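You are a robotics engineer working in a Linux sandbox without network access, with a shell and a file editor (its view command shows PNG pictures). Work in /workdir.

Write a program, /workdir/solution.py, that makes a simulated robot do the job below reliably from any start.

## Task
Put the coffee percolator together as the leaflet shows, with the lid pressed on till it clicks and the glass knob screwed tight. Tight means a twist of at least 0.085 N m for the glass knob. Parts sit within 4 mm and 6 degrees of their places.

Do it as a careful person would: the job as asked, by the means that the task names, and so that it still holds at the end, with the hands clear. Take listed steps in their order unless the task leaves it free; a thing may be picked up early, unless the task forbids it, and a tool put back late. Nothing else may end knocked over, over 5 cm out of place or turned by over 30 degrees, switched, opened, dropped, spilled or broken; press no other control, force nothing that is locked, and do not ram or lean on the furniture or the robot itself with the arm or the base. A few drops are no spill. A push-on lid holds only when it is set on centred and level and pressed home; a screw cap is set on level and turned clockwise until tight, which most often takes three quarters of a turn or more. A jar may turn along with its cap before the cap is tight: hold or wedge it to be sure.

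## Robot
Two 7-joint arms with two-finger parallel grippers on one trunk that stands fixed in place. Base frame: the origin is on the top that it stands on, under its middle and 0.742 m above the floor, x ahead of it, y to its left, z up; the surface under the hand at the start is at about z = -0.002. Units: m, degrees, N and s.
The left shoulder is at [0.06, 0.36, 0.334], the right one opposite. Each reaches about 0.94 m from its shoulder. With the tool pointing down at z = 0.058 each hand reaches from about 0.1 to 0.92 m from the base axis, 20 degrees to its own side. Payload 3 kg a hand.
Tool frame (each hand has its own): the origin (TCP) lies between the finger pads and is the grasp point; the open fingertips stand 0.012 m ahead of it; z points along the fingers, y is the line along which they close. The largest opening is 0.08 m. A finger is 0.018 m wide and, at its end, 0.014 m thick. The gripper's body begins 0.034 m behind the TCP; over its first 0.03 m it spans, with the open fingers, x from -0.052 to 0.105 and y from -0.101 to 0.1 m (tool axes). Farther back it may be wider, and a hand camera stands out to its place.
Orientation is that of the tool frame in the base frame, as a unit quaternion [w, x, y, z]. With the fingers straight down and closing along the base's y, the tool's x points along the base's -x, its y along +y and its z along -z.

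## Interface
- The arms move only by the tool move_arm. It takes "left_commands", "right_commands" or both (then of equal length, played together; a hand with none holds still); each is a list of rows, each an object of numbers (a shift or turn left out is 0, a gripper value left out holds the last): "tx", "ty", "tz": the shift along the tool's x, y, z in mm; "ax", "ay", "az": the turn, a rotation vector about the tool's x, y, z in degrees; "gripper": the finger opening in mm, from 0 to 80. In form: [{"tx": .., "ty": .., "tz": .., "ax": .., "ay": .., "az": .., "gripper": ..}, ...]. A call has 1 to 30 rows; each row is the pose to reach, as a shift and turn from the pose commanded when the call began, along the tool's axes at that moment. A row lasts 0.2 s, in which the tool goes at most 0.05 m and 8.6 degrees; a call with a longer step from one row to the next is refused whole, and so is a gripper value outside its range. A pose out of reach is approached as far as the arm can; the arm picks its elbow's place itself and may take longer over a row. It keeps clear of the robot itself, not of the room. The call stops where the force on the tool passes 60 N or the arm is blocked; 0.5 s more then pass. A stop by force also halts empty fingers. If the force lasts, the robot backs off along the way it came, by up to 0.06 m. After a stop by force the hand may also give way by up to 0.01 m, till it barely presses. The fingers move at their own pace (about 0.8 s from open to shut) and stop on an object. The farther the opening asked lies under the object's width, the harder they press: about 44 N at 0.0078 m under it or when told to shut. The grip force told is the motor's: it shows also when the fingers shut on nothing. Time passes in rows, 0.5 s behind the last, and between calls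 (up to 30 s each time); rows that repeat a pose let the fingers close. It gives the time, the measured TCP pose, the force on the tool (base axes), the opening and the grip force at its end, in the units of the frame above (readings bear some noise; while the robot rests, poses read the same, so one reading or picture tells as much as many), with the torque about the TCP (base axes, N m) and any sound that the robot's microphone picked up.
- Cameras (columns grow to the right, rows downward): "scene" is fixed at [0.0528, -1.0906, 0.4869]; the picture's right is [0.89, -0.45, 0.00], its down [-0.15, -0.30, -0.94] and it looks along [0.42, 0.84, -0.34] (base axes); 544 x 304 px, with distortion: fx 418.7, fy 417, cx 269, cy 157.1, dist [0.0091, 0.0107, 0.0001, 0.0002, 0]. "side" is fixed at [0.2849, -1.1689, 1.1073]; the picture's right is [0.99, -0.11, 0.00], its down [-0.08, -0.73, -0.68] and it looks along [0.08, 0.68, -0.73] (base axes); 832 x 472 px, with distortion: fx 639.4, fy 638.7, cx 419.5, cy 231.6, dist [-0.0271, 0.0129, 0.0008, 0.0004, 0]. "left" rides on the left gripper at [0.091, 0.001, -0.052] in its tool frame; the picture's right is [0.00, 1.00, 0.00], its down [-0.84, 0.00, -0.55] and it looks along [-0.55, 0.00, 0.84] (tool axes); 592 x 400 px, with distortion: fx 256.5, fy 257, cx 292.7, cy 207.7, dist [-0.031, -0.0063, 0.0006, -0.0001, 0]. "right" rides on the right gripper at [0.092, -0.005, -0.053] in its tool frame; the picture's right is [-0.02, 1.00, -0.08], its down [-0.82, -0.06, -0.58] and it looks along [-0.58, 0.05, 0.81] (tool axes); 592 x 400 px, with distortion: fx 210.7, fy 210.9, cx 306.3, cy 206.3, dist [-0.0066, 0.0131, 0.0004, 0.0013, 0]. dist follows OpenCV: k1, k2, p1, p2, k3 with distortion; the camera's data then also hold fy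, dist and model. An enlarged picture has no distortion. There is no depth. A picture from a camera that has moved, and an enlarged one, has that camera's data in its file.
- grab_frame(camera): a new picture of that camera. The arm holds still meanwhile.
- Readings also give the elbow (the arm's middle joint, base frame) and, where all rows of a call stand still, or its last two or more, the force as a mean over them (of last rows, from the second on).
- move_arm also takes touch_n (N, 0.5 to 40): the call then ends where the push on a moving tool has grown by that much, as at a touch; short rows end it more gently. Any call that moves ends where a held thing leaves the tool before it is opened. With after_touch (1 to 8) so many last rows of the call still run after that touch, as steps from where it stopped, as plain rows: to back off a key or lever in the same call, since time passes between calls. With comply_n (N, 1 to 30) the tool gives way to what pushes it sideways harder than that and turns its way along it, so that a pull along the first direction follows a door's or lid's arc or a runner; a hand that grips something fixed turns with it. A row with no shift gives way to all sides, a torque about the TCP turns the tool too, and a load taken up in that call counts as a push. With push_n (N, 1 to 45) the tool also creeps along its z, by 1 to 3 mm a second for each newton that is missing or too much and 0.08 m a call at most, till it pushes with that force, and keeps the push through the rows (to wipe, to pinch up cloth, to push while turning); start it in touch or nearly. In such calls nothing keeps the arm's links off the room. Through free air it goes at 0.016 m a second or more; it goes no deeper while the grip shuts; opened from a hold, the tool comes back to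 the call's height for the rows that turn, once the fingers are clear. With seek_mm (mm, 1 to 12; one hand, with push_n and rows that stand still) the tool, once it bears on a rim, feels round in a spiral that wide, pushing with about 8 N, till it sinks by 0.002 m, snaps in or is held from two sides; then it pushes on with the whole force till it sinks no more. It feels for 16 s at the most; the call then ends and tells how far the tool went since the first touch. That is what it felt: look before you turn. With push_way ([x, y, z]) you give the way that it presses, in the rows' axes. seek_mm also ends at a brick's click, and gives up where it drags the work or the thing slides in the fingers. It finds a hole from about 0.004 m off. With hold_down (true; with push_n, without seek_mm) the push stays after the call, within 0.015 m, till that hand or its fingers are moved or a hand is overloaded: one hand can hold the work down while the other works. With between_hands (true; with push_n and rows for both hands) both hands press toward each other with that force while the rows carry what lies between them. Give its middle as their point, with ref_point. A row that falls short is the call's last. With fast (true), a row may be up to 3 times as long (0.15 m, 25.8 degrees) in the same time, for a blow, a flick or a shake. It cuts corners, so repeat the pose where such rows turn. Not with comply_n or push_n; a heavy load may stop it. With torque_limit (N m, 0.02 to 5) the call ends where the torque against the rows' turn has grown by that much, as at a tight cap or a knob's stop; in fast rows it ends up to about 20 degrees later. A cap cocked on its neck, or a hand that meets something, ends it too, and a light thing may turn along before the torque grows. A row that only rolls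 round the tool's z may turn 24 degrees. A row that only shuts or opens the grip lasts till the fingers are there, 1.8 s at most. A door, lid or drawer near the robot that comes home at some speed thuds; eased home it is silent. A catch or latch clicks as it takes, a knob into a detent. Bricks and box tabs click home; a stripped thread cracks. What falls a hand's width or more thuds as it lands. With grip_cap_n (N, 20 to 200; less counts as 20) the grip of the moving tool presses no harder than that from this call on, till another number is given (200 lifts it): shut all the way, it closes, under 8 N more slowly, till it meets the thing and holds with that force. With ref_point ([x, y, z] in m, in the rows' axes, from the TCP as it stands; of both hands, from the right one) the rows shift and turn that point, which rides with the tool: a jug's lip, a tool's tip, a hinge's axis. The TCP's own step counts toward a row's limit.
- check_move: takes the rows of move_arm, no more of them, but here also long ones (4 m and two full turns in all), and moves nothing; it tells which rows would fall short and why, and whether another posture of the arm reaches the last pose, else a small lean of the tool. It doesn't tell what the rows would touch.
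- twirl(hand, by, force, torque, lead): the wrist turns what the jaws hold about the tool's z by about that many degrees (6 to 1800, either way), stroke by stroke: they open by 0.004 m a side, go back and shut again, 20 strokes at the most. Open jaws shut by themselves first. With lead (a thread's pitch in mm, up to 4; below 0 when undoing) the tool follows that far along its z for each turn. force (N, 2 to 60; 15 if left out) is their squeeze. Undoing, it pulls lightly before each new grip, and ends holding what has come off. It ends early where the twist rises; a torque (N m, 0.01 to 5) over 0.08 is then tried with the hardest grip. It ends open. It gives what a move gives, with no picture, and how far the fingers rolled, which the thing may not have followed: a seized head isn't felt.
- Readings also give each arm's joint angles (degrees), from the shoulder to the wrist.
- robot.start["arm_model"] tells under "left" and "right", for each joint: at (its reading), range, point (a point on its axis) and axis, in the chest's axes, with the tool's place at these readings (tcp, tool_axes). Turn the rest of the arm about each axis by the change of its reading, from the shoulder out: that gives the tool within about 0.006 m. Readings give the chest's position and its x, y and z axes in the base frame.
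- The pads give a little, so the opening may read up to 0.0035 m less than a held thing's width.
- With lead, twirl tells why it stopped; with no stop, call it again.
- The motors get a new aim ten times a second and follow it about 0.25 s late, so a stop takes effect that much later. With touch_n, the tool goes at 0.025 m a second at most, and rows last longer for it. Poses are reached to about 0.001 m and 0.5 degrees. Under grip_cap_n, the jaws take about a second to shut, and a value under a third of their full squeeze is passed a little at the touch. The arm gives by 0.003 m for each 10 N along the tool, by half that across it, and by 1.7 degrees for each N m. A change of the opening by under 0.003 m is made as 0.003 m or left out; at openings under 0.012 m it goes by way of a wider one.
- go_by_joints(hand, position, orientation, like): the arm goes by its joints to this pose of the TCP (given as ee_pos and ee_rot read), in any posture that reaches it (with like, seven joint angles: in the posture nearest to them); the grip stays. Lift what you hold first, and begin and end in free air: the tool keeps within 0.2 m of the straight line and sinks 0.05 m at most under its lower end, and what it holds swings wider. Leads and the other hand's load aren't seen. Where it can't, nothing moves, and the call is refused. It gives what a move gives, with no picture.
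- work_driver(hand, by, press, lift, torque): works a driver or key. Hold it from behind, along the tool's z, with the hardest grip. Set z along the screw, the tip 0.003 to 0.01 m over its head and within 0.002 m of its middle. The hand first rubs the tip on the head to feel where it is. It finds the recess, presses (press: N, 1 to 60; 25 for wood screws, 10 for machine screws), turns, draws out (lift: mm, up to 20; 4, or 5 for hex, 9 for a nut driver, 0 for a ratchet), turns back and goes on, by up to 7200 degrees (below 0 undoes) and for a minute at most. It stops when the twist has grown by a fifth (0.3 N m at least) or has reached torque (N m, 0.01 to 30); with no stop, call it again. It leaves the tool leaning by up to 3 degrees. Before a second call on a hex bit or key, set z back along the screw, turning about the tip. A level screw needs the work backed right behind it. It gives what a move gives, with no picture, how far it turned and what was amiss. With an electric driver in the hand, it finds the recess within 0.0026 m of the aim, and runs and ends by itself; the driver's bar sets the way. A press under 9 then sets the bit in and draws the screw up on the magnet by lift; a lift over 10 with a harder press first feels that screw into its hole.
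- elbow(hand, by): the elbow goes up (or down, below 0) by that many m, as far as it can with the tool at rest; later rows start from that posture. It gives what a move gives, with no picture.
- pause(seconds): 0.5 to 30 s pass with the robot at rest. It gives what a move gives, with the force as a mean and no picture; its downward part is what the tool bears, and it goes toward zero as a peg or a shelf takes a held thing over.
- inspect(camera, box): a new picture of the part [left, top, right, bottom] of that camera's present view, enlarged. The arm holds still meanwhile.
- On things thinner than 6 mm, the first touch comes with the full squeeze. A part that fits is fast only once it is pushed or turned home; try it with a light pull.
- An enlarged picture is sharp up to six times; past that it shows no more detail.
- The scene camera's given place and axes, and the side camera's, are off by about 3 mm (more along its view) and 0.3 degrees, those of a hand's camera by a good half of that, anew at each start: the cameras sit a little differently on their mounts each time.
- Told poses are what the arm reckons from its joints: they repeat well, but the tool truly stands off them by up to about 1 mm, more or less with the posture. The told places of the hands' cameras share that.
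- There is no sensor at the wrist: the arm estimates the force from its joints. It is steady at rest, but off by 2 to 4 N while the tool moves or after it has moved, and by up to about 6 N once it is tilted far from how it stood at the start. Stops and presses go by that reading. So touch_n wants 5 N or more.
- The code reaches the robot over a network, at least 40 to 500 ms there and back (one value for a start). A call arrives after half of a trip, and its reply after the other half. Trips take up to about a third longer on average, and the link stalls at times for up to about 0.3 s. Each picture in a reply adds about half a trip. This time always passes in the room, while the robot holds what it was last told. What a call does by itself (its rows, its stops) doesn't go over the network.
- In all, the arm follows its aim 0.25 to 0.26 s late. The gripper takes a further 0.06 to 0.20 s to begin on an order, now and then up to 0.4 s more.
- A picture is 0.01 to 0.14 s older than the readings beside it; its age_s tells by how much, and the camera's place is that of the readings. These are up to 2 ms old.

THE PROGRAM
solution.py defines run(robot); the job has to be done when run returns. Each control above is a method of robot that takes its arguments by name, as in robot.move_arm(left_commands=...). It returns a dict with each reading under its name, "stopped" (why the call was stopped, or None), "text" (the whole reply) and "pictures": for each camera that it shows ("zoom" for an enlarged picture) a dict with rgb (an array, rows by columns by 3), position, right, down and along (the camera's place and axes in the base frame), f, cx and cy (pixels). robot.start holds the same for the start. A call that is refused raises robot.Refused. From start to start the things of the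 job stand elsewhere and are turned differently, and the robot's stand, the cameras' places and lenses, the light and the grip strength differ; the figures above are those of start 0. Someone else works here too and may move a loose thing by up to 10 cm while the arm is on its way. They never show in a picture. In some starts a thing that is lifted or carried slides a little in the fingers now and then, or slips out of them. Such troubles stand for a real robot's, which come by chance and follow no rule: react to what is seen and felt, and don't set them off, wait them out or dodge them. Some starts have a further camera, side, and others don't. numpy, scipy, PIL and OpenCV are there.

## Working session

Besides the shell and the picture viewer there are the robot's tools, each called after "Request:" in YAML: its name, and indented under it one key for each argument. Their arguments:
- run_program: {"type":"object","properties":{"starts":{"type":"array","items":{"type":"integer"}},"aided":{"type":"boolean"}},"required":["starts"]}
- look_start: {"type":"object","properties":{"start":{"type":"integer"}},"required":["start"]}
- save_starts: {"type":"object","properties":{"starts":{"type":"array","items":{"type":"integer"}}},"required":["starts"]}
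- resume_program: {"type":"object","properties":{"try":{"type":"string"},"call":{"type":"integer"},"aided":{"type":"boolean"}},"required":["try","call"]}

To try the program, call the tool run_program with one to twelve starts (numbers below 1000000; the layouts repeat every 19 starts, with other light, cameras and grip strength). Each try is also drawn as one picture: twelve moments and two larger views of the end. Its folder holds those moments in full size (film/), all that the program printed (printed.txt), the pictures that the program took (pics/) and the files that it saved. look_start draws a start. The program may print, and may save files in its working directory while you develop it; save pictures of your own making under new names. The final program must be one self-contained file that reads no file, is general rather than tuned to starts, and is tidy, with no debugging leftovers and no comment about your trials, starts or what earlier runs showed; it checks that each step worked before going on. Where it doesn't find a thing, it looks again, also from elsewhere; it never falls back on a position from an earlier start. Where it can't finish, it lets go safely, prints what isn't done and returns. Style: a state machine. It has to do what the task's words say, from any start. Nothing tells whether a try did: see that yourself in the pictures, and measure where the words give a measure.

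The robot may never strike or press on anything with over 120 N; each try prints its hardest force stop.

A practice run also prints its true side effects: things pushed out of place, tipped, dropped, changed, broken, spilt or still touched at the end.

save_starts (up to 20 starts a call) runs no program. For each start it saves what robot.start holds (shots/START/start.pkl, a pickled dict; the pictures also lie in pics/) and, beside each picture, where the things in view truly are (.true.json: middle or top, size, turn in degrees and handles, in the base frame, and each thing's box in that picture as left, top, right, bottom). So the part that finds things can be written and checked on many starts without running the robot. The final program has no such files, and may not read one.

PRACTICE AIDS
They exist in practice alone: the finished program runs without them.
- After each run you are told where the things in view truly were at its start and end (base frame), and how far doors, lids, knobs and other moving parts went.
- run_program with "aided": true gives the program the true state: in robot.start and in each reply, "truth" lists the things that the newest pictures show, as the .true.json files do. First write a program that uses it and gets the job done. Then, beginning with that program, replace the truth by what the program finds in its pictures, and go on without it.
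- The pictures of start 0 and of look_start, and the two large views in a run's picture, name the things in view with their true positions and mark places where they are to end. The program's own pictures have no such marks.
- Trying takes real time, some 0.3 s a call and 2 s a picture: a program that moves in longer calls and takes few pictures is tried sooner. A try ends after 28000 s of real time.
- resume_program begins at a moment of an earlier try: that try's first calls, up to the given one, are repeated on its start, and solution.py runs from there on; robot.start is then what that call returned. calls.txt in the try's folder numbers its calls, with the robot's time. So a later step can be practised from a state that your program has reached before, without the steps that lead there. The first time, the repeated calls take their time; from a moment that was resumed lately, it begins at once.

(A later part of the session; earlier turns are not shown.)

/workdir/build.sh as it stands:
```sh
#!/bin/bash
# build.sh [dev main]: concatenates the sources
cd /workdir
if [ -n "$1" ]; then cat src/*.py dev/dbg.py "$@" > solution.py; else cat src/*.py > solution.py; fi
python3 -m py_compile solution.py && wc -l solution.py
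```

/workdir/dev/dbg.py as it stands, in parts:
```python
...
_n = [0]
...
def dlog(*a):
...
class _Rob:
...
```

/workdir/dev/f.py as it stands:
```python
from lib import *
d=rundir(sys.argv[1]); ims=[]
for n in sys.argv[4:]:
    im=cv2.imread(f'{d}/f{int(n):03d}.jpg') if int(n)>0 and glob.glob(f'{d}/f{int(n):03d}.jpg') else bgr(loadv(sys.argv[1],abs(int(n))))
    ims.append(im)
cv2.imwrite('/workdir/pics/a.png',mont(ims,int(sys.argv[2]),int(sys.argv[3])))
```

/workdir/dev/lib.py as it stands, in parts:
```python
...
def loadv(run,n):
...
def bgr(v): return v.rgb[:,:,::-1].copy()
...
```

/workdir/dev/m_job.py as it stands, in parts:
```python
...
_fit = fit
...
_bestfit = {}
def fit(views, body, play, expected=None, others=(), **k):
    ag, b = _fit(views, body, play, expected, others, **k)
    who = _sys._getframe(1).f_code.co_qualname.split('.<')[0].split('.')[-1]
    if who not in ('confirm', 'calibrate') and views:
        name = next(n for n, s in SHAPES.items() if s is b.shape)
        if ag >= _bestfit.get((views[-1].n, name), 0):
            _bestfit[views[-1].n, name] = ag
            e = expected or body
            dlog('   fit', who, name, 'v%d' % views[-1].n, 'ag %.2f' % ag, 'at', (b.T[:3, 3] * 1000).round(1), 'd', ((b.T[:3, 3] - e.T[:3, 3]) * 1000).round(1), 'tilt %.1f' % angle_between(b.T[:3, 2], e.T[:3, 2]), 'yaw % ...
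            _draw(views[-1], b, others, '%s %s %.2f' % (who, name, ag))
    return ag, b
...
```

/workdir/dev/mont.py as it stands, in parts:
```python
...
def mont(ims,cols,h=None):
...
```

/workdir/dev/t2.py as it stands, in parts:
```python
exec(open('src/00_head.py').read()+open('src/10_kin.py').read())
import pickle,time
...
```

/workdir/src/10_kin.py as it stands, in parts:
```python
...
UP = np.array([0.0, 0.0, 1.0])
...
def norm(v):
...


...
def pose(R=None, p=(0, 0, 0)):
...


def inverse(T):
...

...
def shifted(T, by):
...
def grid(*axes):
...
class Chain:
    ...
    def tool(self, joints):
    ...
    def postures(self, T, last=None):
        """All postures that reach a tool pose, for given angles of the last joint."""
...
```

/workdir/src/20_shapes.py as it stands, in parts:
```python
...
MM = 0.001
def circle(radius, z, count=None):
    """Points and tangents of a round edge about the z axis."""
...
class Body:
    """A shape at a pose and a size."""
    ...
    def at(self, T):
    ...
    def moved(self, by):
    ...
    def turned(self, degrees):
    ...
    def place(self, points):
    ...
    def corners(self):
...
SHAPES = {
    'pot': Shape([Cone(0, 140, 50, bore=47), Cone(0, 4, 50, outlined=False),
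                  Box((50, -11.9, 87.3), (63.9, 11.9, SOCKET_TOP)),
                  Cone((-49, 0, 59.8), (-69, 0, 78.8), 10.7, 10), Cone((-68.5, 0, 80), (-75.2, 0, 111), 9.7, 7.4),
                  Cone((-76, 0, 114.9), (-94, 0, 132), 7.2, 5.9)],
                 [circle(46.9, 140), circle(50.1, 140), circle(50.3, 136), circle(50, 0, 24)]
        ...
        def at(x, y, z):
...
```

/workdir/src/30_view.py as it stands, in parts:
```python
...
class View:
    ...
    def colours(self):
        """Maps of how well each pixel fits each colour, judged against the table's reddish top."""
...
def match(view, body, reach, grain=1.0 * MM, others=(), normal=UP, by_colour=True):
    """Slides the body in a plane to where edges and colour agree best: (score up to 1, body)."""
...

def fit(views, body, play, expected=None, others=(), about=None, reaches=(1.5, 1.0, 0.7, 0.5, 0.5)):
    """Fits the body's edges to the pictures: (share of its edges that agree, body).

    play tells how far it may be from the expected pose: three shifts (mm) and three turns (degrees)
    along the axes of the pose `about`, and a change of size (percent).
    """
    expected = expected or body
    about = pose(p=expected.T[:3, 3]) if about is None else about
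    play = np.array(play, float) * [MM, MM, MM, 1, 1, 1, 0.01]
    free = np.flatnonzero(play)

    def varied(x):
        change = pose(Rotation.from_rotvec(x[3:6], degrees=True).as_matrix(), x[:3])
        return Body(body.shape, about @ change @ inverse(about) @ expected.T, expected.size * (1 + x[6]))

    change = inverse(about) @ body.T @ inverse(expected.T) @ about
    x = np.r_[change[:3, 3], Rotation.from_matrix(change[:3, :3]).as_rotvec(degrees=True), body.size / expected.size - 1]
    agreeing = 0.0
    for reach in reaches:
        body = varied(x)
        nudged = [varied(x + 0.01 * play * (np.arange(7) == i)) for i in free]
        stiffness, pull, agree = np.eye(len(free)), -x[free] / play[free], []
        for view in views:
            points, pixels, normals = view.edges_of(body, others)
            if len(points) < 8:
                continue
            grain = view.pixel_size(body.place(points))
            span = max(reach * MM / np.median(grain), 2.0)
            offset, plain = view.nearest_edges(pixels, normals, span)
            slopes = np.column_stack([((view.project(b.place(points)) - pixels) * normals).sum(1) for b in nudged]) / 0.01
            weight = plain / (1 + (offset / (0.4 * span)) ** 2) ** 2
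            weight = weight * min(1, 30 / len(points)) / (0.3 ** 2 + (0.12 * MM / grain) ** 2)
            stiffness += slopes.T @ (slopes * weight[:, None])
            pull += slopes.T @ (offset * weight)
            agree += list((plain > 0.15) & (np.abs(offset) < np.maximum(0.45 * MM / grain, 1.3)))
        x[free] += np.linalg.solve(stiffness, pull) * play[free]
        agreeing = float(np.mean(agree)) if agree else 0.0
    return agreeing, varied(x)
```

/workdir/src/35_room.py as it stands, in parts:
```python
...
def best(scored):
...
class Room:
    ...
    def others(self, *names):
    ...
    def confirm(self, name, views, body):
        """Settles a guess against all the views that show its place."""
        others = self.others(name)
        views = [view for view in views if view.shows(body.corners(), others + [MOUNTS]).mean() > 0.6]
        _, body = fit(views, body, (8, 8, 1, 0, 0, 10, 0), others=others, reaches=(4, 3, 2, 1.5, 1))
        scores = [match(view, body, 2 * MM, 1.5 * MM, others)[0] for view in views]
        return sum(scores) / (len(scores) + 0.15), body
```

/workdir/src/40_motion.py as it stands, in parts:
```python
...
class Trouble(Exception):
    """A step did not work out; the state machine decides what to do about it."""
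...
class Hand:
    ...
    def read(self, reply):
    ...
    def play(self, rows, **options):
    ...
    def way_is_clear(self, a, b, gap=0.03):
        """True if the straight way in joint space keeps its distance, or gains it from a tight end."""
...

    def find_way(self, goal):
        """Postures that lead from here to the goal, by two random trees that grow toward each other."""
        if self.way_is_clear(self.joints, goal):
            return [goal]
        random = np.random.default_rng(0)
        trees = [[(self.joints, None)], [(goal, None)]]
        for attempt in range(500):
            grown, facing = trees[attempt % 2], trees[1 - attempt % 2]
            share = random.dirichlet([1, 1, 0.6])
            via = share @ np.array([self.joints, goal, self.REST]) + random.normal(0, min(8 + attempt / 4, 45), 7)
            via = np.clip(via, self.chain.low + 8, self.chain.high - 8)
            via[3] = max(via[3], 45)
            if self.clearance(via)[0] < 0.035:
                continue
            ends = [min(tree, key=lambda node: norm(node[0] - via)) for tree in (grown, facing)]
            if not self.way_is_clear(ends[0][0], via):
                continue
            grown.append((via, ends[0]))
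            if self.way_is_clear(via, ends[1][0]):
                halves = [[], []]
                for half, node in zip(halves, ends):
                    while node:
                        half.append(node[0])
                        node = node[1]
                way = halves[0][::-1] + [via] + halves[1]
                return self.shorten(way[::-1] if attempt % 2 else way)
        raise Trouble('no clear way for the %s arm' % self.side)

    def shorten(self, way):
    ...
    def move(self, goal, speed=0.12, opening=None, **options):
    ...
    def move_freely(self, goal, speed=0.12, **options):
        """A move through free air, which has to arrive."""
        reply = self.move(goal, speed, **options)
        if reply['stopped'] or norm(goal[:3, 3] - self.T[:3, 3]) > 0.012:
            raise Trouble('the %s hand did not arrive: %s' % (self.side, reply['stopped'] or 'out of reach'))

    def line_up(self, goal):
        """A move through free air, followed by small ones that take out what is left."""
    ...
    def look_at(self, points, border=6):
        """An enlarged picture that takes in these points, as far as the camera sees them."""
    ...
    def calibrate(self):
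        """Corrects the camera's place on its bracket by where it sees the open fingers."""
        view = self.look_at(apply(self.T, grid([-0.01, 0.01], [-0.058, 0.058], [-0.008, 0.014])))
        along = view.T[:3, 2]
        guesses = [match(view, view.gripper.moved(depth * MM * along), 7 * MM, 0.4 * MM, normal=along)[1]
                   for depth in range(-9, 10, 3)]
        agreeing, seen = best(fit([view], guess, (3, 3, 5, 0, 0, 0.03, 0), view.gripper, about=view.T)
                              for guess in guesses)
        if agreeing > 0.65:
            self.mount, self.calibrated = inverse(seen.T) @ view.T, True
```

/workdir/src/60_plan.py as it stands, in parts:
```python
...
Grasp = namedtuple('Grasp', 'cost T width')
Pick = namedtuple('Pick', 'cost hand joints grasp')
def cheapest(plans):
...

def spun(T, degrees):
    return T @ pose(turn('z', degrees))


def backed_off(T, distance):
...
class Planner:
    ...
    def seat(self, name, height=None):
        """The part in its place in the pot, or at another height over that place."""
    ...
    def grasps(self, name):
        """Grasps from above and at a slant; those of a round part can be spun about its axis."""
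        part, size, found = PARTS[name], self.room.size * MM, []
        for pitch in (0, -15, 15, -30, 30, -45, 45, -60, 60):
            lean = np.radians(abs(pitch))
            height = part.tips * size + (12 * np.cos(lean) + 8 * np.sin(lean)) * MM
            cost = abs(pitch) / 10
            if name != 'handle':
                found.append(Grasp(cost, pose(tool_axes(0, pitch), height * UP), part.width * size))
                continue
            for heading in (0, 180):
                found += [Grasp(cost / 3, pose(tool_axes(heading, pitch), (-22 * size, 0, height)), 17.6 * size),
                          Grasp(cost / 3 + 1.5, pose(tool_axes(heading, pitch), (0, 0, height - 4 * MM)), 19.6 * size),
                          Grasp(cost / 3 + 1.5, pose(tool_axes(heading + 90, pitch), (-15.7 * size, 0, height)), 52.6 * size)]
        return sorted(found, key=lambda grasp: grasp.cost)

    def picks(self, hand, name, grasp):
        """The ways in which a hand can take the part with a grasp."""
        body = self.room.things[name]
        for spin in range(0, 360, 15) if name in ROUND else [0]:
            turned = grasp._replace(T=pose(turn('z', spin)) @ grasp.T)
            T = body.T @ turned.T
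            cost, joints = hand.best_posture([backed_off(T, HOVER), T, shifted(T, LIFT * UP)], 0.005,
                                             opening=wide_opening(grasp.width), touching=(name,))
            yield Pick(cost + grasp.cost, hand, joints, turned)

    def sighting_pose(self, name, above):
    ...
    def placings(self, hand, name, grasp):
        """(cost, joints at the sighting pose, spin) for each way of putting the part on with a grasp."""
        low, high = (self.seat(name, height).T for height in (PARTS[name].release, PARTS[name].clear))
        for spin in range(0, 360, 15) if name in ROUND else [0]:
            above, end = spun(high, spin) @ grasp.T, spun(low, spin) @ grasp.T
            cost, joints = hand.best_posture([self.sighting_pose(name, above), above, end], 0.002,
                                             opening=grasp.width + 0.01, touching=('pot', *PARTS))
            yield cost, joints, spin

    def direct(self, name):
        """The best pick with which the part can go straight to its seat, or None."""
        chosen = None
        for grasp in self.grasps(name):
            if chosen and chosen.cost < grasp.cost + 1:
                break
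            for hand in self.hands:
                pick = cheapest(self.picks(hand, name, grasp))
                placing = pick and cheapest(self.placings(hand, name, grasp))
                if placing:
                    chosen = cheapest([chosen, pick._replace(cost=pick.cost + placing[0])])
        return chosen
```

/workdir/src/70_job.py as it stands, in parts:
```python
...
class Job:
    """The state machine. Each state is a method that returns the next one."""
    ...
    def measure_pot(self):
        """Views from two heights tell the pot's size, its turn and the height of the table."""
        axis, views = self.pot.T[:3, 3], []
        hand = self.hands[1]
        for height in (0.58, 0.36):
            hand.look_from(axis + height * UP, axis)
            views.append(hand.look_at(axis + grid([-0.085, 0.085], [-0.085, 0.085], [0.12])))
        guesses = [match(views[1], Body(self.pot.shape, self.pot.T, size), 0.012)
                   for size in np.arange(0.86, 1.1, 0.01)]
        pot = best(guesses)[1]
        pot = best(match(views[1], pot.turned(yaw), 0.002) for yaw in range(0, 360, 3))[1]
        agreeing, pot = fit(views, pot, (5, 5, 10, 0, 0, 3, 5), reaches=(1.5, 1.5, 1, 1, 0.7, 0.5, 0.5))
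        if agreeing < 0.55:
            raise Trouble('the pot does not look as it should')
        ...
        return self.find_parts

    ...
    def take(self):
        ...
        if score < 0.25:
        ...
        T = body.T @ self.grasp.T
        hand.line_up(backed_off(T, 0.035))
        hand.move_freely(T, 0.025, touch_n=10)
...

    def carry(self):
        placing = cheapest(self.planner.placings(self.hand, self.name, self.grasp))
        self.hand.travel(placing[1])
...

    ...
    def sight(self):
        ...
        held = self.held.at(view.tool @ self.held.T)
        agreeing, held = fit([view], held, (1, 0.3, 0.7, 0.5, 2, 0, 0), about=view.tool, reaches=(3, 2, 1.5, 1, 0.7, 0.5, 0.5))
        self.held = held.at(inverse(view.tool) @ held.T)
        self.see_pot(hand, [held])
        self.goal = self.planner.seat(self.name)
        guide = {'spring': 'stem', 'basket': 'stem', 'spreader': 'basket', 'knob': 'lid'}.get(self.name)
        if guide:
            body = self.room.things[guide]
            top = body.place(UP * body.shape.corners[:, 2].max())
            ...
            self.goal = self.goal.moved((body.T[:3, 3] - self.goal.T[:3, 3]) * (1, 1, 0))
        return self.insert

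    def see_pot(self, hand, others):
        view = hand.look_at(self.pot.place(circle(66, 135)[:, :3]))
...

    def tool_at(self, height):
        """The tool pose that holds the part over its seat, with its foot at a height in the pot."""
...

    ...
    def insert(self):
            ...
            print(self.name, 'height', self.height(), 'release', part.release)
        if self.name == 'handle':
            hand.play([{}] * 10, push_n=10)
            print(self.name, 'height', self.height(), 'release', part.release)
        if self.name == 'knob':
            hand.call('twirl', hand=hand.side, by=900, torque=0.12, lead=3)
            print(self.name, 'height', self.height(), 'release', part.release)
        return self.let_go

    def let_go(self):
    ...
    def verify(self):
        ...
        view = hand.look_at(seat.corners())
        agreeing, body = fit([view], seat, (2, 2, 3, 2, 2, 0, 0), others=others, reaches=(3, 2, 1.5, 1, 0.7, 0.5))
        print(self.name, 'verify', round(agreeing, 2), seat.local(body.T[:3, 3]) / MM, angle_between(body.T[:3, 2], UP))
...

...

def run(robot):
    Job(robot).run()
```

View /workdir/pics/a.png

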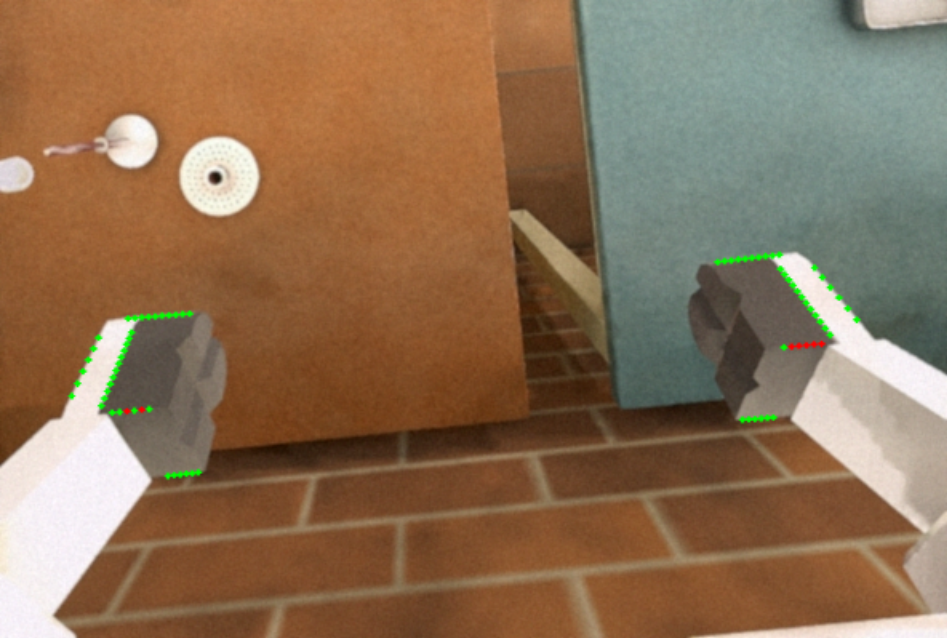

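```bash
cd /workdir && python3 - <<'E'
s=open('src/30_view.py').read()
s=s.replace("about=None, reaches=(1.5, 1.0, 0.7, 0.5, 0.5)):","about=None, reach=1.5):")
s=s.replace("    for reach in reaches:\n","    for reach in np.geomspace(reach, 0.5, 7 + int(reach)):\n")
s=s.replace("weight = plain / (1 + (offset / (0.4 * span)) ** 2) ** 2","weight = plain / (1 + (offset / (0.65 * span)) ** 2) ** 2")
s=s.replace("""and a change of size (percent).
""","""and a change of size (percent). Edges are sought up to reach (mm).
""")
open('src/30_view.py','w').write(s)
s=open('src/35_room.py').read()
s=s.replace("reaches=(4, 3, 2, 1.5, 1)","reach=4")
open('src/35_room.py','w').write(s)
s=open('src/10_kin.py').read()
s=s.rstrip('\n')+'''

    def nearest(self, T, joints):
        """The posture at a tool pose that is most like the one given, or that one if there is none."""
        return min(self.postures(T), key=lambda found: norm(found - joints), default=joints)


'''
open('src/10_kin.py','w').write(s)
s=open('src/40_motion.py').read()
s=s.replace('''0.4 * MM, normal=along)[1]
                   for depth in range(-9, 10, 3)]
''','''0.4 * MM, normal=along)
                   for depth in range(-10, 11)]
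''').replace("for guess in guesses)","for _, guess in sorted(guesses, key=lambda entry: -entry[0])[:4])").replace("if agreeing > 0.65:","if agreeing > 0.72:")
s=s.replace('''        random = np.random.default_rng(0)
''','''        for height in (0.0, 0.22, 0.26, 0.3, 0.35, 0.42):
            way = [self.joints, self.raised(self.joints, height), self.raised(goal, height), goal]
            if all(self.way_is_clear(a, b) for a, b in zip(way, way[1:])):
                return self.shorten(way)
        random = np.random.default_rng(0)
''')
s=s.replace('''    def find_way(self, goal):
        """Postures that lead from here to the goal, by two random trees that grow toward each other."""
''','''    def raised(self, joints, height):
        T = self.chain.tool(joints)
        return self.chain.nearest(shifted(T, UP * max(height - T[2, 3], 0.03)), joints)

    def find_way(self, goal):
        """Postures that lead to the goal: straight, over the top, or by two trees that grow together."""
''')
s=s.replace('''        reply = self.move(goal, speed, **options)
        if reply['stopped'] or norm(goal[:3, 3] - self.T[:3, 3]) > 0.012:
            raise Trouble('the %s hand did not arrive: %s' % (self.side, reply['stopped'] or 'out of reach'))
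''','''        for _ in range(2):
            stopped = self.move(goal, speed, **options)['stopped']
            if stopped or norm(goal[:3, 3] - self.T[:3, 3]) < 3 * MM:
                break
        if stopped or norm(goal[:3, 3] - self.T[:3, 3]) > 3 * MM:
            raise Trouble('the %s hand did not arrive: %s' % (self.side, stopped or 'out of reach'))
''')
open('src/40_motion.py','w').write(s)
s=open('src/60_plan.py').read()
s=s.replace('''                pick = cheapest(self.picks(hand, name, grasp))
                placing = pick and cheapest(self.placings(hand, name, grasp))
                if placing:
                    chosen = cheapest([chosen, pick._replace(cost=pick.cost + placing[0])])
''','''                picks = [pick for pick in self.picks(hand, name, grasp) if pick.cost < np.inf]
                placings = list(self.placings(hand, name, grasp)) if picks else []
                chosen = cheapest([chosen] + [pick._replace(cost=pick.cost + cost + effort(pick.joints, joints))
                                              for pick in picks for cost, joints, _ in placings])
''')
s=s.replace("            yield cost, joints, spin\n","            if cost < np.inf:\n                yield cost, joints, spin\n")
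s=s.replace("            yield Pick(cost + grasp.cost, hand, joints, turned)\n","            if cost < np.inf:\n                yield Pick(cost + grasp.cost + 0.3 * effort(hand.joints, joints), hand, joints, turned)\n")
s=s.replace("picks = [pick for pick in self.picks(hand, name, grasp) if pick.cost < np.inf]","picks = list(self.picks(hand, name, grasp))")
s=s.replace('''def spun(''','''def effort(a, b):
    return norm(a - b) / 100


def spun(''')
s=s.replace("chosen.cost < grasp.cost + 1:","chosen.cost < grasp.cost + 2.5:").replace("cost = abs(pitch) / 10","cost = abs(pitch) / 8")
open('src/60_plan.py','w').write(s)
s=open('src/70_job.py').read()
a=s.index("            views.append(hand.look_at(axis + grid([-0.085"); b=s.index("        if agreeing < 0.55:")
s=s[:a]+'''            views.append(hand.look_at(self.pot.place(circle(72, 130)[:, :3])))
        pot = best(match(views[1], Body(self.pot.shape, self.pot.T, size), 0.012)
                   for size in np.arange(0.86, 1.1, 0.01))[1]
        pot = best(match(views[1], pot.turned(yaw), 0.002) for yaw in range(0, 360, 3))[1]
        for _ in range(3):
            (_, far), (agreeing, near) = (fit([view], match(view, pot, 0.003, 0.5 * MM)[1], (5, 5, 30, 0, 0, 3, 0))
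                                          for view in views)
            rims = [body.place(0.14 * UP) - view.eye for body, view in zip((far, near), views)]
            scale = (views[1].eye[2] - views[0].eye[2]) / (rims[0][2] - rims[1][2])
            origin = views[1].eye + scale * (near.T[:3, 3] - views[1].eye)
            pot = Body(pot.shape, pose(near.T[:3, :3], origin), pot.size * scale)
'''+s[b:]
s=s.replace("reaches=(3, 2, 1.5, 1, 0.7, 0.5, 0.5)","reach=3").replace("reaches=(3, 2, 1.5, 1, 0.7, 0.5)","reach=3")
s=s.replace("        hand.line_up(backed_off(T, 0.035))","        hand.move_freely(backed_off(T, 0.035), 0.08)")
s=s.replace("placing = cheapest(self.planner.placings(self.hand, self.name, self.grasp))","placing = cheapest((cost + effort(self.hand.joints, joints), joints)\n                           for cost, joints, _ in self.planner.placings(self.hand, self.name, self.grasp))")
a=s.index("            body = self.room.things[guide]"); b=s.index("        return self.insert")
s=s[:a]+'''            body, others = self.room.things[guide], self.room.others(guide) + [held]
            top = UP * body.shape.corners[:, 2].max()
            view = hand.look_at(body.corners()[body.shape.corners[:, 2] > top[2] - 0.03])
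            _, seen = match(view, body, 2.5 * MM, 0.25 * MM, others, by_colour=False)
            agreeing, seen = fit([view], seen, (2, 2, 0.5, 0.5, 0.5, 0, 0), body, others, pose(p=body.place(top)))
            self.goal = self.goal.moved((seen.place(top) - body.place(top)) * (1, 1, 0))
'''+s[b:]
open('src/70_job.py','w').write(s)
s=open('dev/m_job.py').read()
s=s.replace("def fit(views, body, play, expected=None, others=(), **k):\n    ag, b = _fit(views, body, play, expected, others, **k)","def fit(views, body, play, expected=None, others=(), *a, **k):\n    ag, b = _fit(views, body, play, expected, others, *a, **k)")
s=s.replace("if play[6] else ''","if who == 'measure_pot' else ''")
open('dev/m_job.py','w').write(s)
E
./build.sh dev/m_job.py; cat > lg.sh <<'E'
#!/bin/bash
# lg.sh RUN FROM-PATTERN [N]
d=$(ls -d /workdir/runs/$(printf %03d ${1%_*})_$( [[ $1 == *_* ]] && echo start${1#*_} || echo '*') | head -1)
grep -v ' paus ' $d/log.txt | sed -n "/$2/,\$p" | head -${3:-40} | sed "s/ q \[[^]]*\]//; s/, /,/g; s/the force on the tool changed by as much as was asked; the commanded pose now lies on the row's line,as far along as the tool got/TOUCH/; s/  */ /g" | cut -c1-${W:-400}
E
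chmod +x lg.sh
```

```text
1442 solution.py
```

Request:
run_program:
  starts: [5]
  aided: true

```text
start 5: the program ran to its end; ended at 245 s after 186 calls; force stops 0; side effects: perc knob is still touched; picture: runs/013_start5/film.png
truly, at the start (base frame, m): percolator pot middle [0.361, -0.023, 0.059], turned -75.0 degrees; pump stem middle [0.438, 0.156, 0.062], turned 177.0 degrees; brass spring middle [0.22, -0.096, -0.001], turned -19.0 degrees; coffee basket middle [0.447, -0.212, 0.016], turned 36.0 degrees; spreader plate middle [0.475, 0.248, -0.002], turned 85.0 degrees; pot handle middle [0.221, -0.204, 0.04], turned 71.0 degrees; pot lid middle [0.234, 0.201, 0.007], turned 95.0 degrees; glass knob middle [0.472, 0.039, 0.007], turned 93.0 degrees; leaflet middle [0.696, -0.31, 0.117], turned -85.0 degrees; handle block middle [0.423, -0.471, 0.007], turned 135.0 degrees
truly, at the end (base frame, m): percolator pot middle [0.364, -0.02, 0.059], turned -76.0 degrees; pump stem middle [0.369, -0.035, 0.066], turned 162.0 degrees; brass spring middle [0.37, -0.035, 0.066], turned 16.0 degrees; coffee basket middle [0.369, -0.035, 0.1], turned 47.0 degrees; spreader plate middle [0.369, -0.035, 0.123], turned 37.0 degrees; pot handle middle [0.221, -0.204, 0.04], turned 71.0 degrees; pot lid middle [0.368, -0.035, 0.136], turned 63.0 degrees; glass knob middle [0.344, -0.076, 0.184], turned 91.0 degrees; leaflet middle [0.696, -0.31, 0.117], turned -85.0 degrees; handle block middle [0.423, -0.471, 0.007], turned 135.0 degrees
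stem height 4.882593676567625 release 4
stem verify 0.93 [0.1036 1.1498 0.9054] 0.033643632899225194
spring height 111.9605819969759 release 114
spring verify 0.65 [-0.5941  1.3344 -3.7069] 2.7706121611072234
basket height 84.20674092899213 release 85.6
basket verify 0.84 [-0.5066  0.9976 -1.2532] 0.33978164132619654
spreader height 127.90345781971962 release 129.6
spreader verify 0.97 [-0.2153  0.9125 -1.9758] 0.4252492078317964
lid height 134.0344084903981 release 133
lid height 131.99785521991913 release 133
lid verify 0.96 [-0.1216  1.2033 -0.7563] 0.03769828162292173
knob: the pot is not where it was
seated 5 cpu 25
```

```bash
cd /workdir && python3 - <<'E'
s=open('src/70_job.py').read()
a=s.index("    def see_pot("); b=s.index("    def tool_at(")
s=s[:a]+'''    def see_pot(self, hand, held):
        """Finds the pot anew by its rim, or by its lid once that is on."""
        view = hand.look_at(self.pot.place(circle(66, 140)[:, :3]))
        name = 'lid' if 'lid' in self.seated else 'pot'
        body, others = self.room.things[name], self.room.others(name) + held
        _, seen = match(view, body, 0.012, 0.6 * MM, others, by_colour=False)
        agreeing, seen = fit([view], seen, (2, 2, 0.4, 0, 0, 2 * (name == 'pot'), 0), others=others)
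        if agreeing < 0.4:
            raise Trouble('the pot is not where it was')
        self.put_pot(self.pot.at(seen.T @ inverse(body.T) @ self.pot.T))
        return view

    def put_pot(self, pot):
        self.room.things['pot'] = pot
        for name in self.seated:
            self.room.things[name] = self.planner.seat(name)

'''+s[b:]
s=s.replace(", 'knob': 'lid'}","}")
s=s.replace('''        self.goal = self.planner.seat(self.name)
''','''        if self.name == 'handle':
            view = hand.look_at(self.pot.place(self.pot.shape.solids[2].corners), 20)
            others = self.room.others('pot') + [held]
            _, pot = best(match(view, self.pot.turned(yaw), 0.7 * MM, 0.3 * MM, others, by_colour=False) for yaw in range(-15, 16))
            agreeing, pot = fit([view], pot, (0.5, 0.5, 0.3, 0, 0, 2, 0), others=others, reach=1)
            self.put_pot(pot)
        self.goal = self.planner.seat(self.name)
''')
open('src/70_job.py','w').write(s)
s=open('dev/m_job.py').read()
a=s.index("def run(robot):")
s=s[:a]+'''def _enc(x):
    if isinstance(x, Body): return ('B', next(n for n, s in SHAPES.items() if s is x.shape), x.T, x.size)
    if isinstance(x, Hand): return ('H', x.side)
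    if isinstance(x, Grasp): return ('G', tuple(x))
    if isinstance(x, Counter): return ('V', x)
    if isinstance(x, dict): return ('D', {k: _enc(v) for k, v in x.items()})
    if isinstance(x, list): return ('L', [_enc(v) for v in x if not isinstance(v, View)])
    return ('V', x)
def _dec(x, job):
    k = x[0]
    if k == 'B': return Body(SHAPES[x[1]], x[2], x[3])
    if k == 'H': return job.hands[x[1] == 'right']
    if k == 'G': return Grasp(*x[1])
    if k == 'D': return {a: _dec(v, job) for a, v in x[1].items()}
    if k == 'L': return [_dec(v, job) for v in x[1]]
    return x[1]
def _snap(job, robot, state):
    st = {k: v for k, v in robot.start.items() if k not in ('pictures', 'truth', 'text')}
    st['pictures'] = {s: dict(robot.start['pictures'][s], rgb=np.zeros(robot.start['pictures'][s]['rgb'].shape[:2] + (0,))) for s in ('left', 'right')}
    pick = lambda o, no: {k: _enc(v) for k, v in vars(o).items() if k not in no and not callable(v)}
    d = dict(start=st, state=state, n=_n[0], k=robot.k, job=pick(job, ('room', 'hands', 'planner', 'eyes')), room=pick(job.room, ()), hands=[pick(h, ('robot', 'room', 'chain', 'lens', 'resting_balls')) for h in job.hands])
    d['room']['bare'] = ('V', job.room.bare.round(1))
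    import zlib
    open('s%03d_%s_%s.pk' % (robot.k, state, job.name), 'wb').write(zlib.compress(_pk.dumps(d)))
def run(robot):
    import functools, zlib, base64
    robot = _Rob(robot)
    d = _pk.loads(zlib.decompress(base64.b64decode(RESUME))) if 'RESUME' in globals() else None
    if d: robot.start = d['start']; robot.k = d['k']; _n[0] = d['n']
    job = Job(robot)
    def wrapped(name, f):
        @functools.wraps(f)
        def g():
            if _sys._getframe(1).f_code.co_name == 'run':
                dlog('==', name, job.name, 'call', robot.k)
                _snap(job, robot, name)
            return f()
        return g
    for name, f in list(vars(Job).items()):
        if callable(f) and hasattr(f, '__code__') and f.__code__.co_argcount == 1 and name != 'run': setattr(job, name, wrapped(name, getattr(job, name)))
    if d:
        for o, vs in [(job, d['job']), (job.room, d['room']), *zip(job.hands, d['hands'])]:
            for k, v in vs.items(): setattr(o, k, _dec(v, job))
        job.begin = wrapped(d['state'], getattr(job, d['state']))
    try:
        (experiment(job, robot) if 'experiment' in globals() else job.run())
    finally:
        dlog('seated', len(job.seated), 'cpu %.0f' % _time.process_time())
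'''
open('dev/m_job.py','w').write(s)
E
cat > rs.sh <<'E'
#!/bin/bash
# rs.sh RUN STATE_PART [nth] [extra main]: builds a program that resumes there
d=$(ls -d /workdir/runs/$(printf %03d ${1%_*})_$( [[ $1 == *_* ]] && echo start${1#*_} || echo '*') | head -1)
f=$(ls $d/s*_$2.pk | sed -n "${3:-1}p"); echo $f
cd /workdir; echo "RESUME='$(base64 -w0 $f)'" > /tmp/resume.py; ./build.sh dev/m_job.py /tmp/resume.py $4
E
chmod +x rs.sh; ./build.sh dev/m_job.py; grep "fit measure" runs/013_start5/log.txt | tail -2; grep -c go_b runs/013_start5/log.txt
```

```text
1494 solution.py
   fit measure_pot pot v19 ag 0.98 at [364.9 -37.3 -11. ] d [ 0.1  0.1 -0. ] tilt 0.0 yaw -74.6 s 0.9775
   fit measure_pot pot v20 ag 0.99 at [365.3 -37.8 -11. ] d [ 0. -0. -0.] tilt 0.0 yaw -74.7 s 0.9775
42
```

Request:
run_program:
  starts: [5,3]
  aided: true

```text
start 5: the program ran to its end; ended at 227 s after 175 calls; force stops 0; side effects: none; picture: runs/014_start5/film.png
truly, at the start (base frame, m): percolator pot middle [0.361, -0.023, 0.059], turned -75.0 degrees; pump stem middle [0.438, 0.156, 0.062], turned 177.0 degrees; brass spring middle [0.22, -0.096, -0.001], turned -19.0 degrees; coffee basket middle [0.447, -0.212, 0.016], turned 36.0 degrees; spreader plate middle [0.475, 0.248, -0.002], turned 85.0 degrees; pot handle middle [0.221, -0.204, 0.04], turned 71.0 degrees; pot lid middle [0.234, 0.201, 0.007], turned 95.0 degrees; glass knob middle [0.472, 0.039, 0.007], turned 93.0 degrees; leaflet middle [0.696, -0.31, 0.117], turned -85.0 degrees; handle block middle [0.423, -0.471, 0.007], turned 135.0 degrees
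truly, at the end (base frame, m): percolator pot middle [0.363, -0.02, 0.059], turned -74.0 degrees; pump stem middle [0.368, -0.034, 0.066], turned 165.0 degrees; brass spring middle [0.368, -0.033, 0.066], turned -4.0 degrees; coffee basket middle [0.368, -0.033, 0.1], turned 48.0 degrees; spreader plate middle [0.368, -0.034, 0.123], turned 39.0 degrees; pot handle middle [0.221, -0.204, 0.04], turned 71.0 degrees; pot lid middle [0.368, -0.035, 0.136], turned 55.0 degrees; glass knob middle [0.538, 0.07, 0.007], turned 92.0 degrees; leaflet middle [0.696, -0.31, 0.117], turned -85.0 degrees
stem height 5.085916604138251 release 4
stem verify 0.95 [-0.9994  0.2022  1.2602] 0.04546496821276656
spring height 111.89478204697706 release 114
spring verify 0.86 [-0.6724  0.9502 -4.4637] 1.1917861931394196
basket height 84.21912340745025 release 85.6
basket verify 0.89 [-1.5226  0.9221 -1.3046] 0.39402481012772245
spreader height 127.88713583984043 release 129.6
spreader verify 0.97 [-1.2817  0.7265 -1.87  ] 0.3943187989815662
lid height 134.3468095053025 release 133
lid height 132.5119689540352 release 133
lid verify 0.97 [-0.014  -0.1881 -0.4134] 0.030681060524574612
knob: it is not where it was

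start 3: the program ran to its end; ended at 131 s after 94 calls; force stops 0; side effects: none; picture: runs/014_start3/film.png
truly, at the start (base frame, m): percolator pot middle [0.279, -0.068, 0.067], turned -102.0 degrees; pump stem middle [0.35, 0.415, 0.07], turned 77.0 degrees; brass spring middle [0.474, 0.103, 0.007], turned 152.0 degrees; coffee basket middle [0.201, 0.26, 0.024], turned 87.0 degrees; spreader plate middle [0.346, 0.118, 0.005], turned 64.0 degrees; pot handle middle [0.503, -0.096, 0.048], turned -2.0 degrees; pot lid middle [0.433, -0.263, 0.014], turned -116.0 degrees; glass knob middle [0.303, -0.207, 0.015], turned 77.0 degrees; leaflet middle [0.667, -0.196, 0.121], turned -91.0 degrees; handle block middle [0.325, -0.331, 0.015], turned -132.0 degrees
truly, at the end (base frame, m): percolator pot middle [0.28, -0.068, 0.067], turned -102.0 degrees; pump stem middle [0.277, -0.083, 0.074], turned -38.0 degrees; brass spring middle [0.277, -0.084, 0.074], turned 92.0 degrees; coffee basket middle [0.181, 0.162, 0.024], turned 85.0 degrees; spreader plate middle [0.346, 0.118, 0.005], turned 64.0 degrees; pot handle middle [0.503, -0.096, 0.048], turned -2.0 degrees; pot lid middle [0.433, -0.263, 0.014], turned -116.0 degrees; glass knob middle [0.303, -0.207, 0.015], turned 77.0 degrees
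stem height 4.939112515640984 release 4
stem verify 0.97 [-0.7125  0.2566  0.7969] 0.17851009735885587
spring height 151.05673188672628 release 114
spring verify 0.87 [ 0.1434 -0.2141 -3.2172] 1.0529328895389167
basket: it is not where it was
```

```bash
cd /workdir && ./lg.sh 14_3 "== sight spring" 32; cd dev; python3 f.py 14_3 4 300 27 28 29 32
```

```text
== sight spring call 72
 fit sight spring v27 ag 0.96 at [321.9 -80.9 161.2] d [0.8 0. 0.1] tilt 3.7 yaw -26.5 
 fit see_pot pot v28 ag 0.99 at [276.3 -84. -3.2] d [-0.5 0. 0.3] tilt 0.0 yaw -101.6 
 fit sight stem v29 ag 1.00 at [277. -82.9 1.1] d [0.6 1. 0.3] tilt 0.1 yaw -101.6 
== insert spring call 75
76 move l t 107.7 [0.2762,-0.0822,0.1707] F [0.0,-1.7,0.1] Mz -0.08 op 0.0122 28.5 
77 move l t 108.5 [0.2774,-0.0835,0.1699] F [-1.1,-1.9,0.7] Mz -0.06 op 0.0122 28.5 
78 move l t 109.3 [0.2774,-0.0822,0.1698] F [-1.2,-2.1,0.8] Mz -0.09 op 0.0122 28.5 
79 move l t 110.1 [0.2764,-0.0832,0.1698] F [-1.2,-1.7,0.3] Mz -0.09 op 0.0122 28.9 
80 move l t 111.1 [0.2761,-0.0834,0.1646] F [0.3,-1.7,2.0] Mz -0.18 op 0.0122 28.7 {'touch_n': 6} 
81 move l t 112.9 [0.277,-0.0836,0.162] F [0.3,-1.1,0.3] Mz -0.11 op 0.0122 28.5 {'touch_n': 6} ["stopped in row 6 (left hand): TOUCH"]
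>> spring height 151.05673188672628 release 114
== let_go spring call 81
82 move l t 114.0 [0.2769,-0.0836,0.162] F [0.2,-1.0,0.1] Mz -0.1 op 0.0252 0.1 
83 move l t 115.5 [0.2809,-0.0827,0.2322] F [0.4,-1.9,-0.6] Mz -0.11 op 0.0252 0.1 
== verify spring call 83
84 go_b l t 116.9 [0.3117,-0.0997,0.2884] F [-0.5,-1.1,-0.4] Mz -0.15 op 0.0252 0.0 dq0.6 
 fit see_pot pot v30 ag 1.00 at [276. -84. -3.4] d [ 0. 0.2 -0.2] tilt 0.0 yaw -101.6 
 fit verify spring v31 ag 0.87 at [275.8 -84.1 61. ] d [-0.2 -0.1 -3.2] tilt 1.1 yaw -101.6 
>> spring verify 0.87 [ 0.1434 -0.2141 -3.2172] 1.0529328895389167
== choose spring call 87
== approach basket call 87
88 go_b l t 121.5 [0.5032,0.2378,0.4581] F [-1.0,0.4,0.4] Mz -0.16 op 0.0252 0.1 dq0.1 
89 go_b l t 123.7 [0.3245,0.546,0.6124] F [-0.2,-1.2,-0.4] Mz -0.23 op 0.0252 0.1 dq1.8 
90 move r t 125.6 [0.3256,-0.5456,0.6123] F [0.5,0.2,0.7] Mz 0.08 op 0.0357 0.1 
91 go_b r t 127.6 [0.5855,-0.1633,0.382] F [-1.5,-1.3,0.7] Mz 0.06 op 0.0357 0.0 dq3.2 
92 go_b r t 129.5 [0.2112,0.249,0.0991] F [2.0,-0.8,1.2] Mz 0.12 op 0.0357 0.0 dq1.7 
== take basket call 93
 fit take basket v32 ag 0.08 at [196.8 255.2 -4.4] d [-0.1 -0.6 -0. ] tilt 0.0 yaw 0.4 
>> basket: it is not where it was
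seated 2 cpu 23
```

View /workdir/pics/a.png

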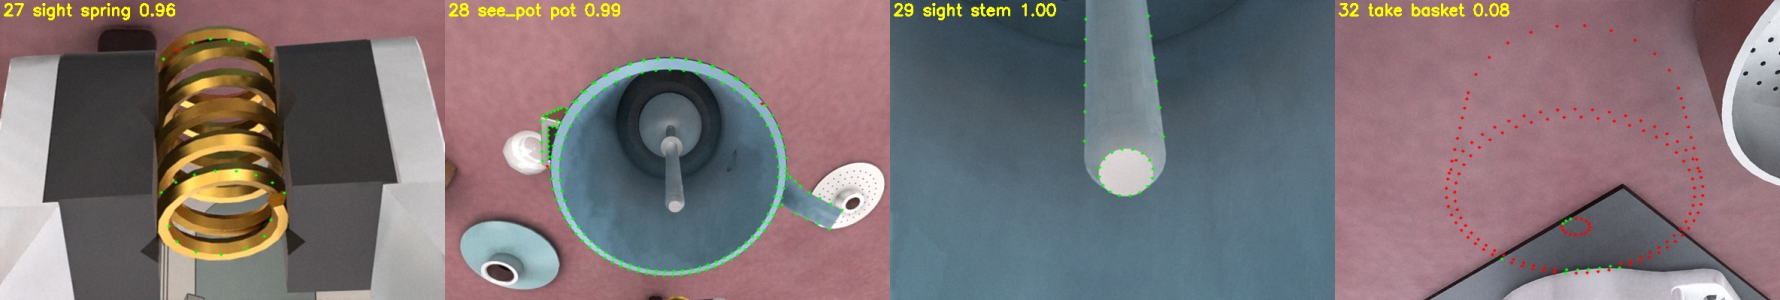

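```bash
cd /workdir/dev; python3 -c "
from lib import *
cv2.imwrite('../pics/a.png',mont([bgr(loadv('14_3',27))[:,150:450],bgr(loadv('14_3',26))[50:350,183:409],bgr(loadv('13',27))[:,150:450],bgr(loadv('8',8))[100:300,221:372]],4,560))"
```

```text
(no output)
```

View /workdir/pics/a.png

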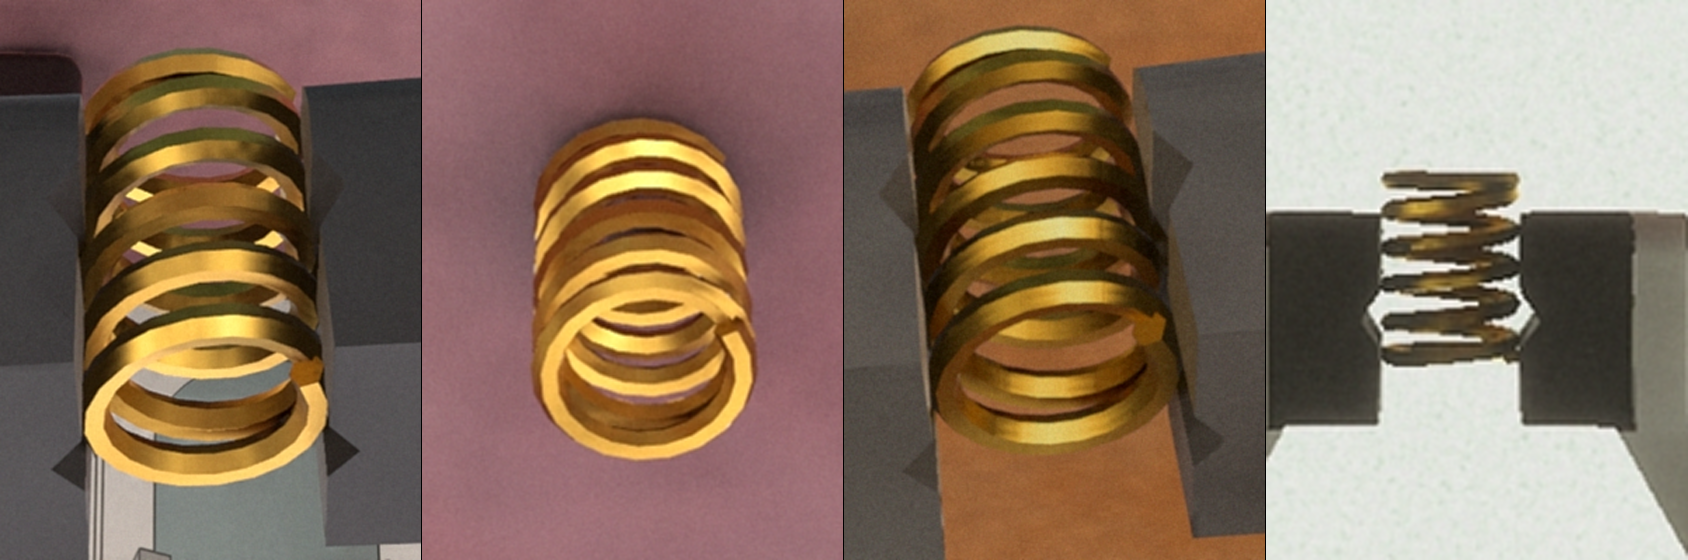

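```bash
cd /workdir/dev; cat > t.py <<'E'
from lib import *
ims=[]
for r,n in (('14_3',27),('14_3',26),('13',27),('13',26),('12',27),('12',26),('8',6),('8',7),('14_5',27),('14_5',31),('14_3',31),('11_5',51)):
    v=loadv(r,n); m=v.colours['brass']; im=bgr(v)
    k=cv2.morphologyEx((m>0.3).astype(np.uint8),cv2.MORPH_OPEN,np.ones((2,2)))
    im[k>0]=im[k>0]//2+np.array([127,0,0],np.uint8)
    ims.append(im[:,150:450])
cv2.imwrite('../pics/a.png',mont(ims,6,380))
E
python3 t.py
```

```text
(no output)
```

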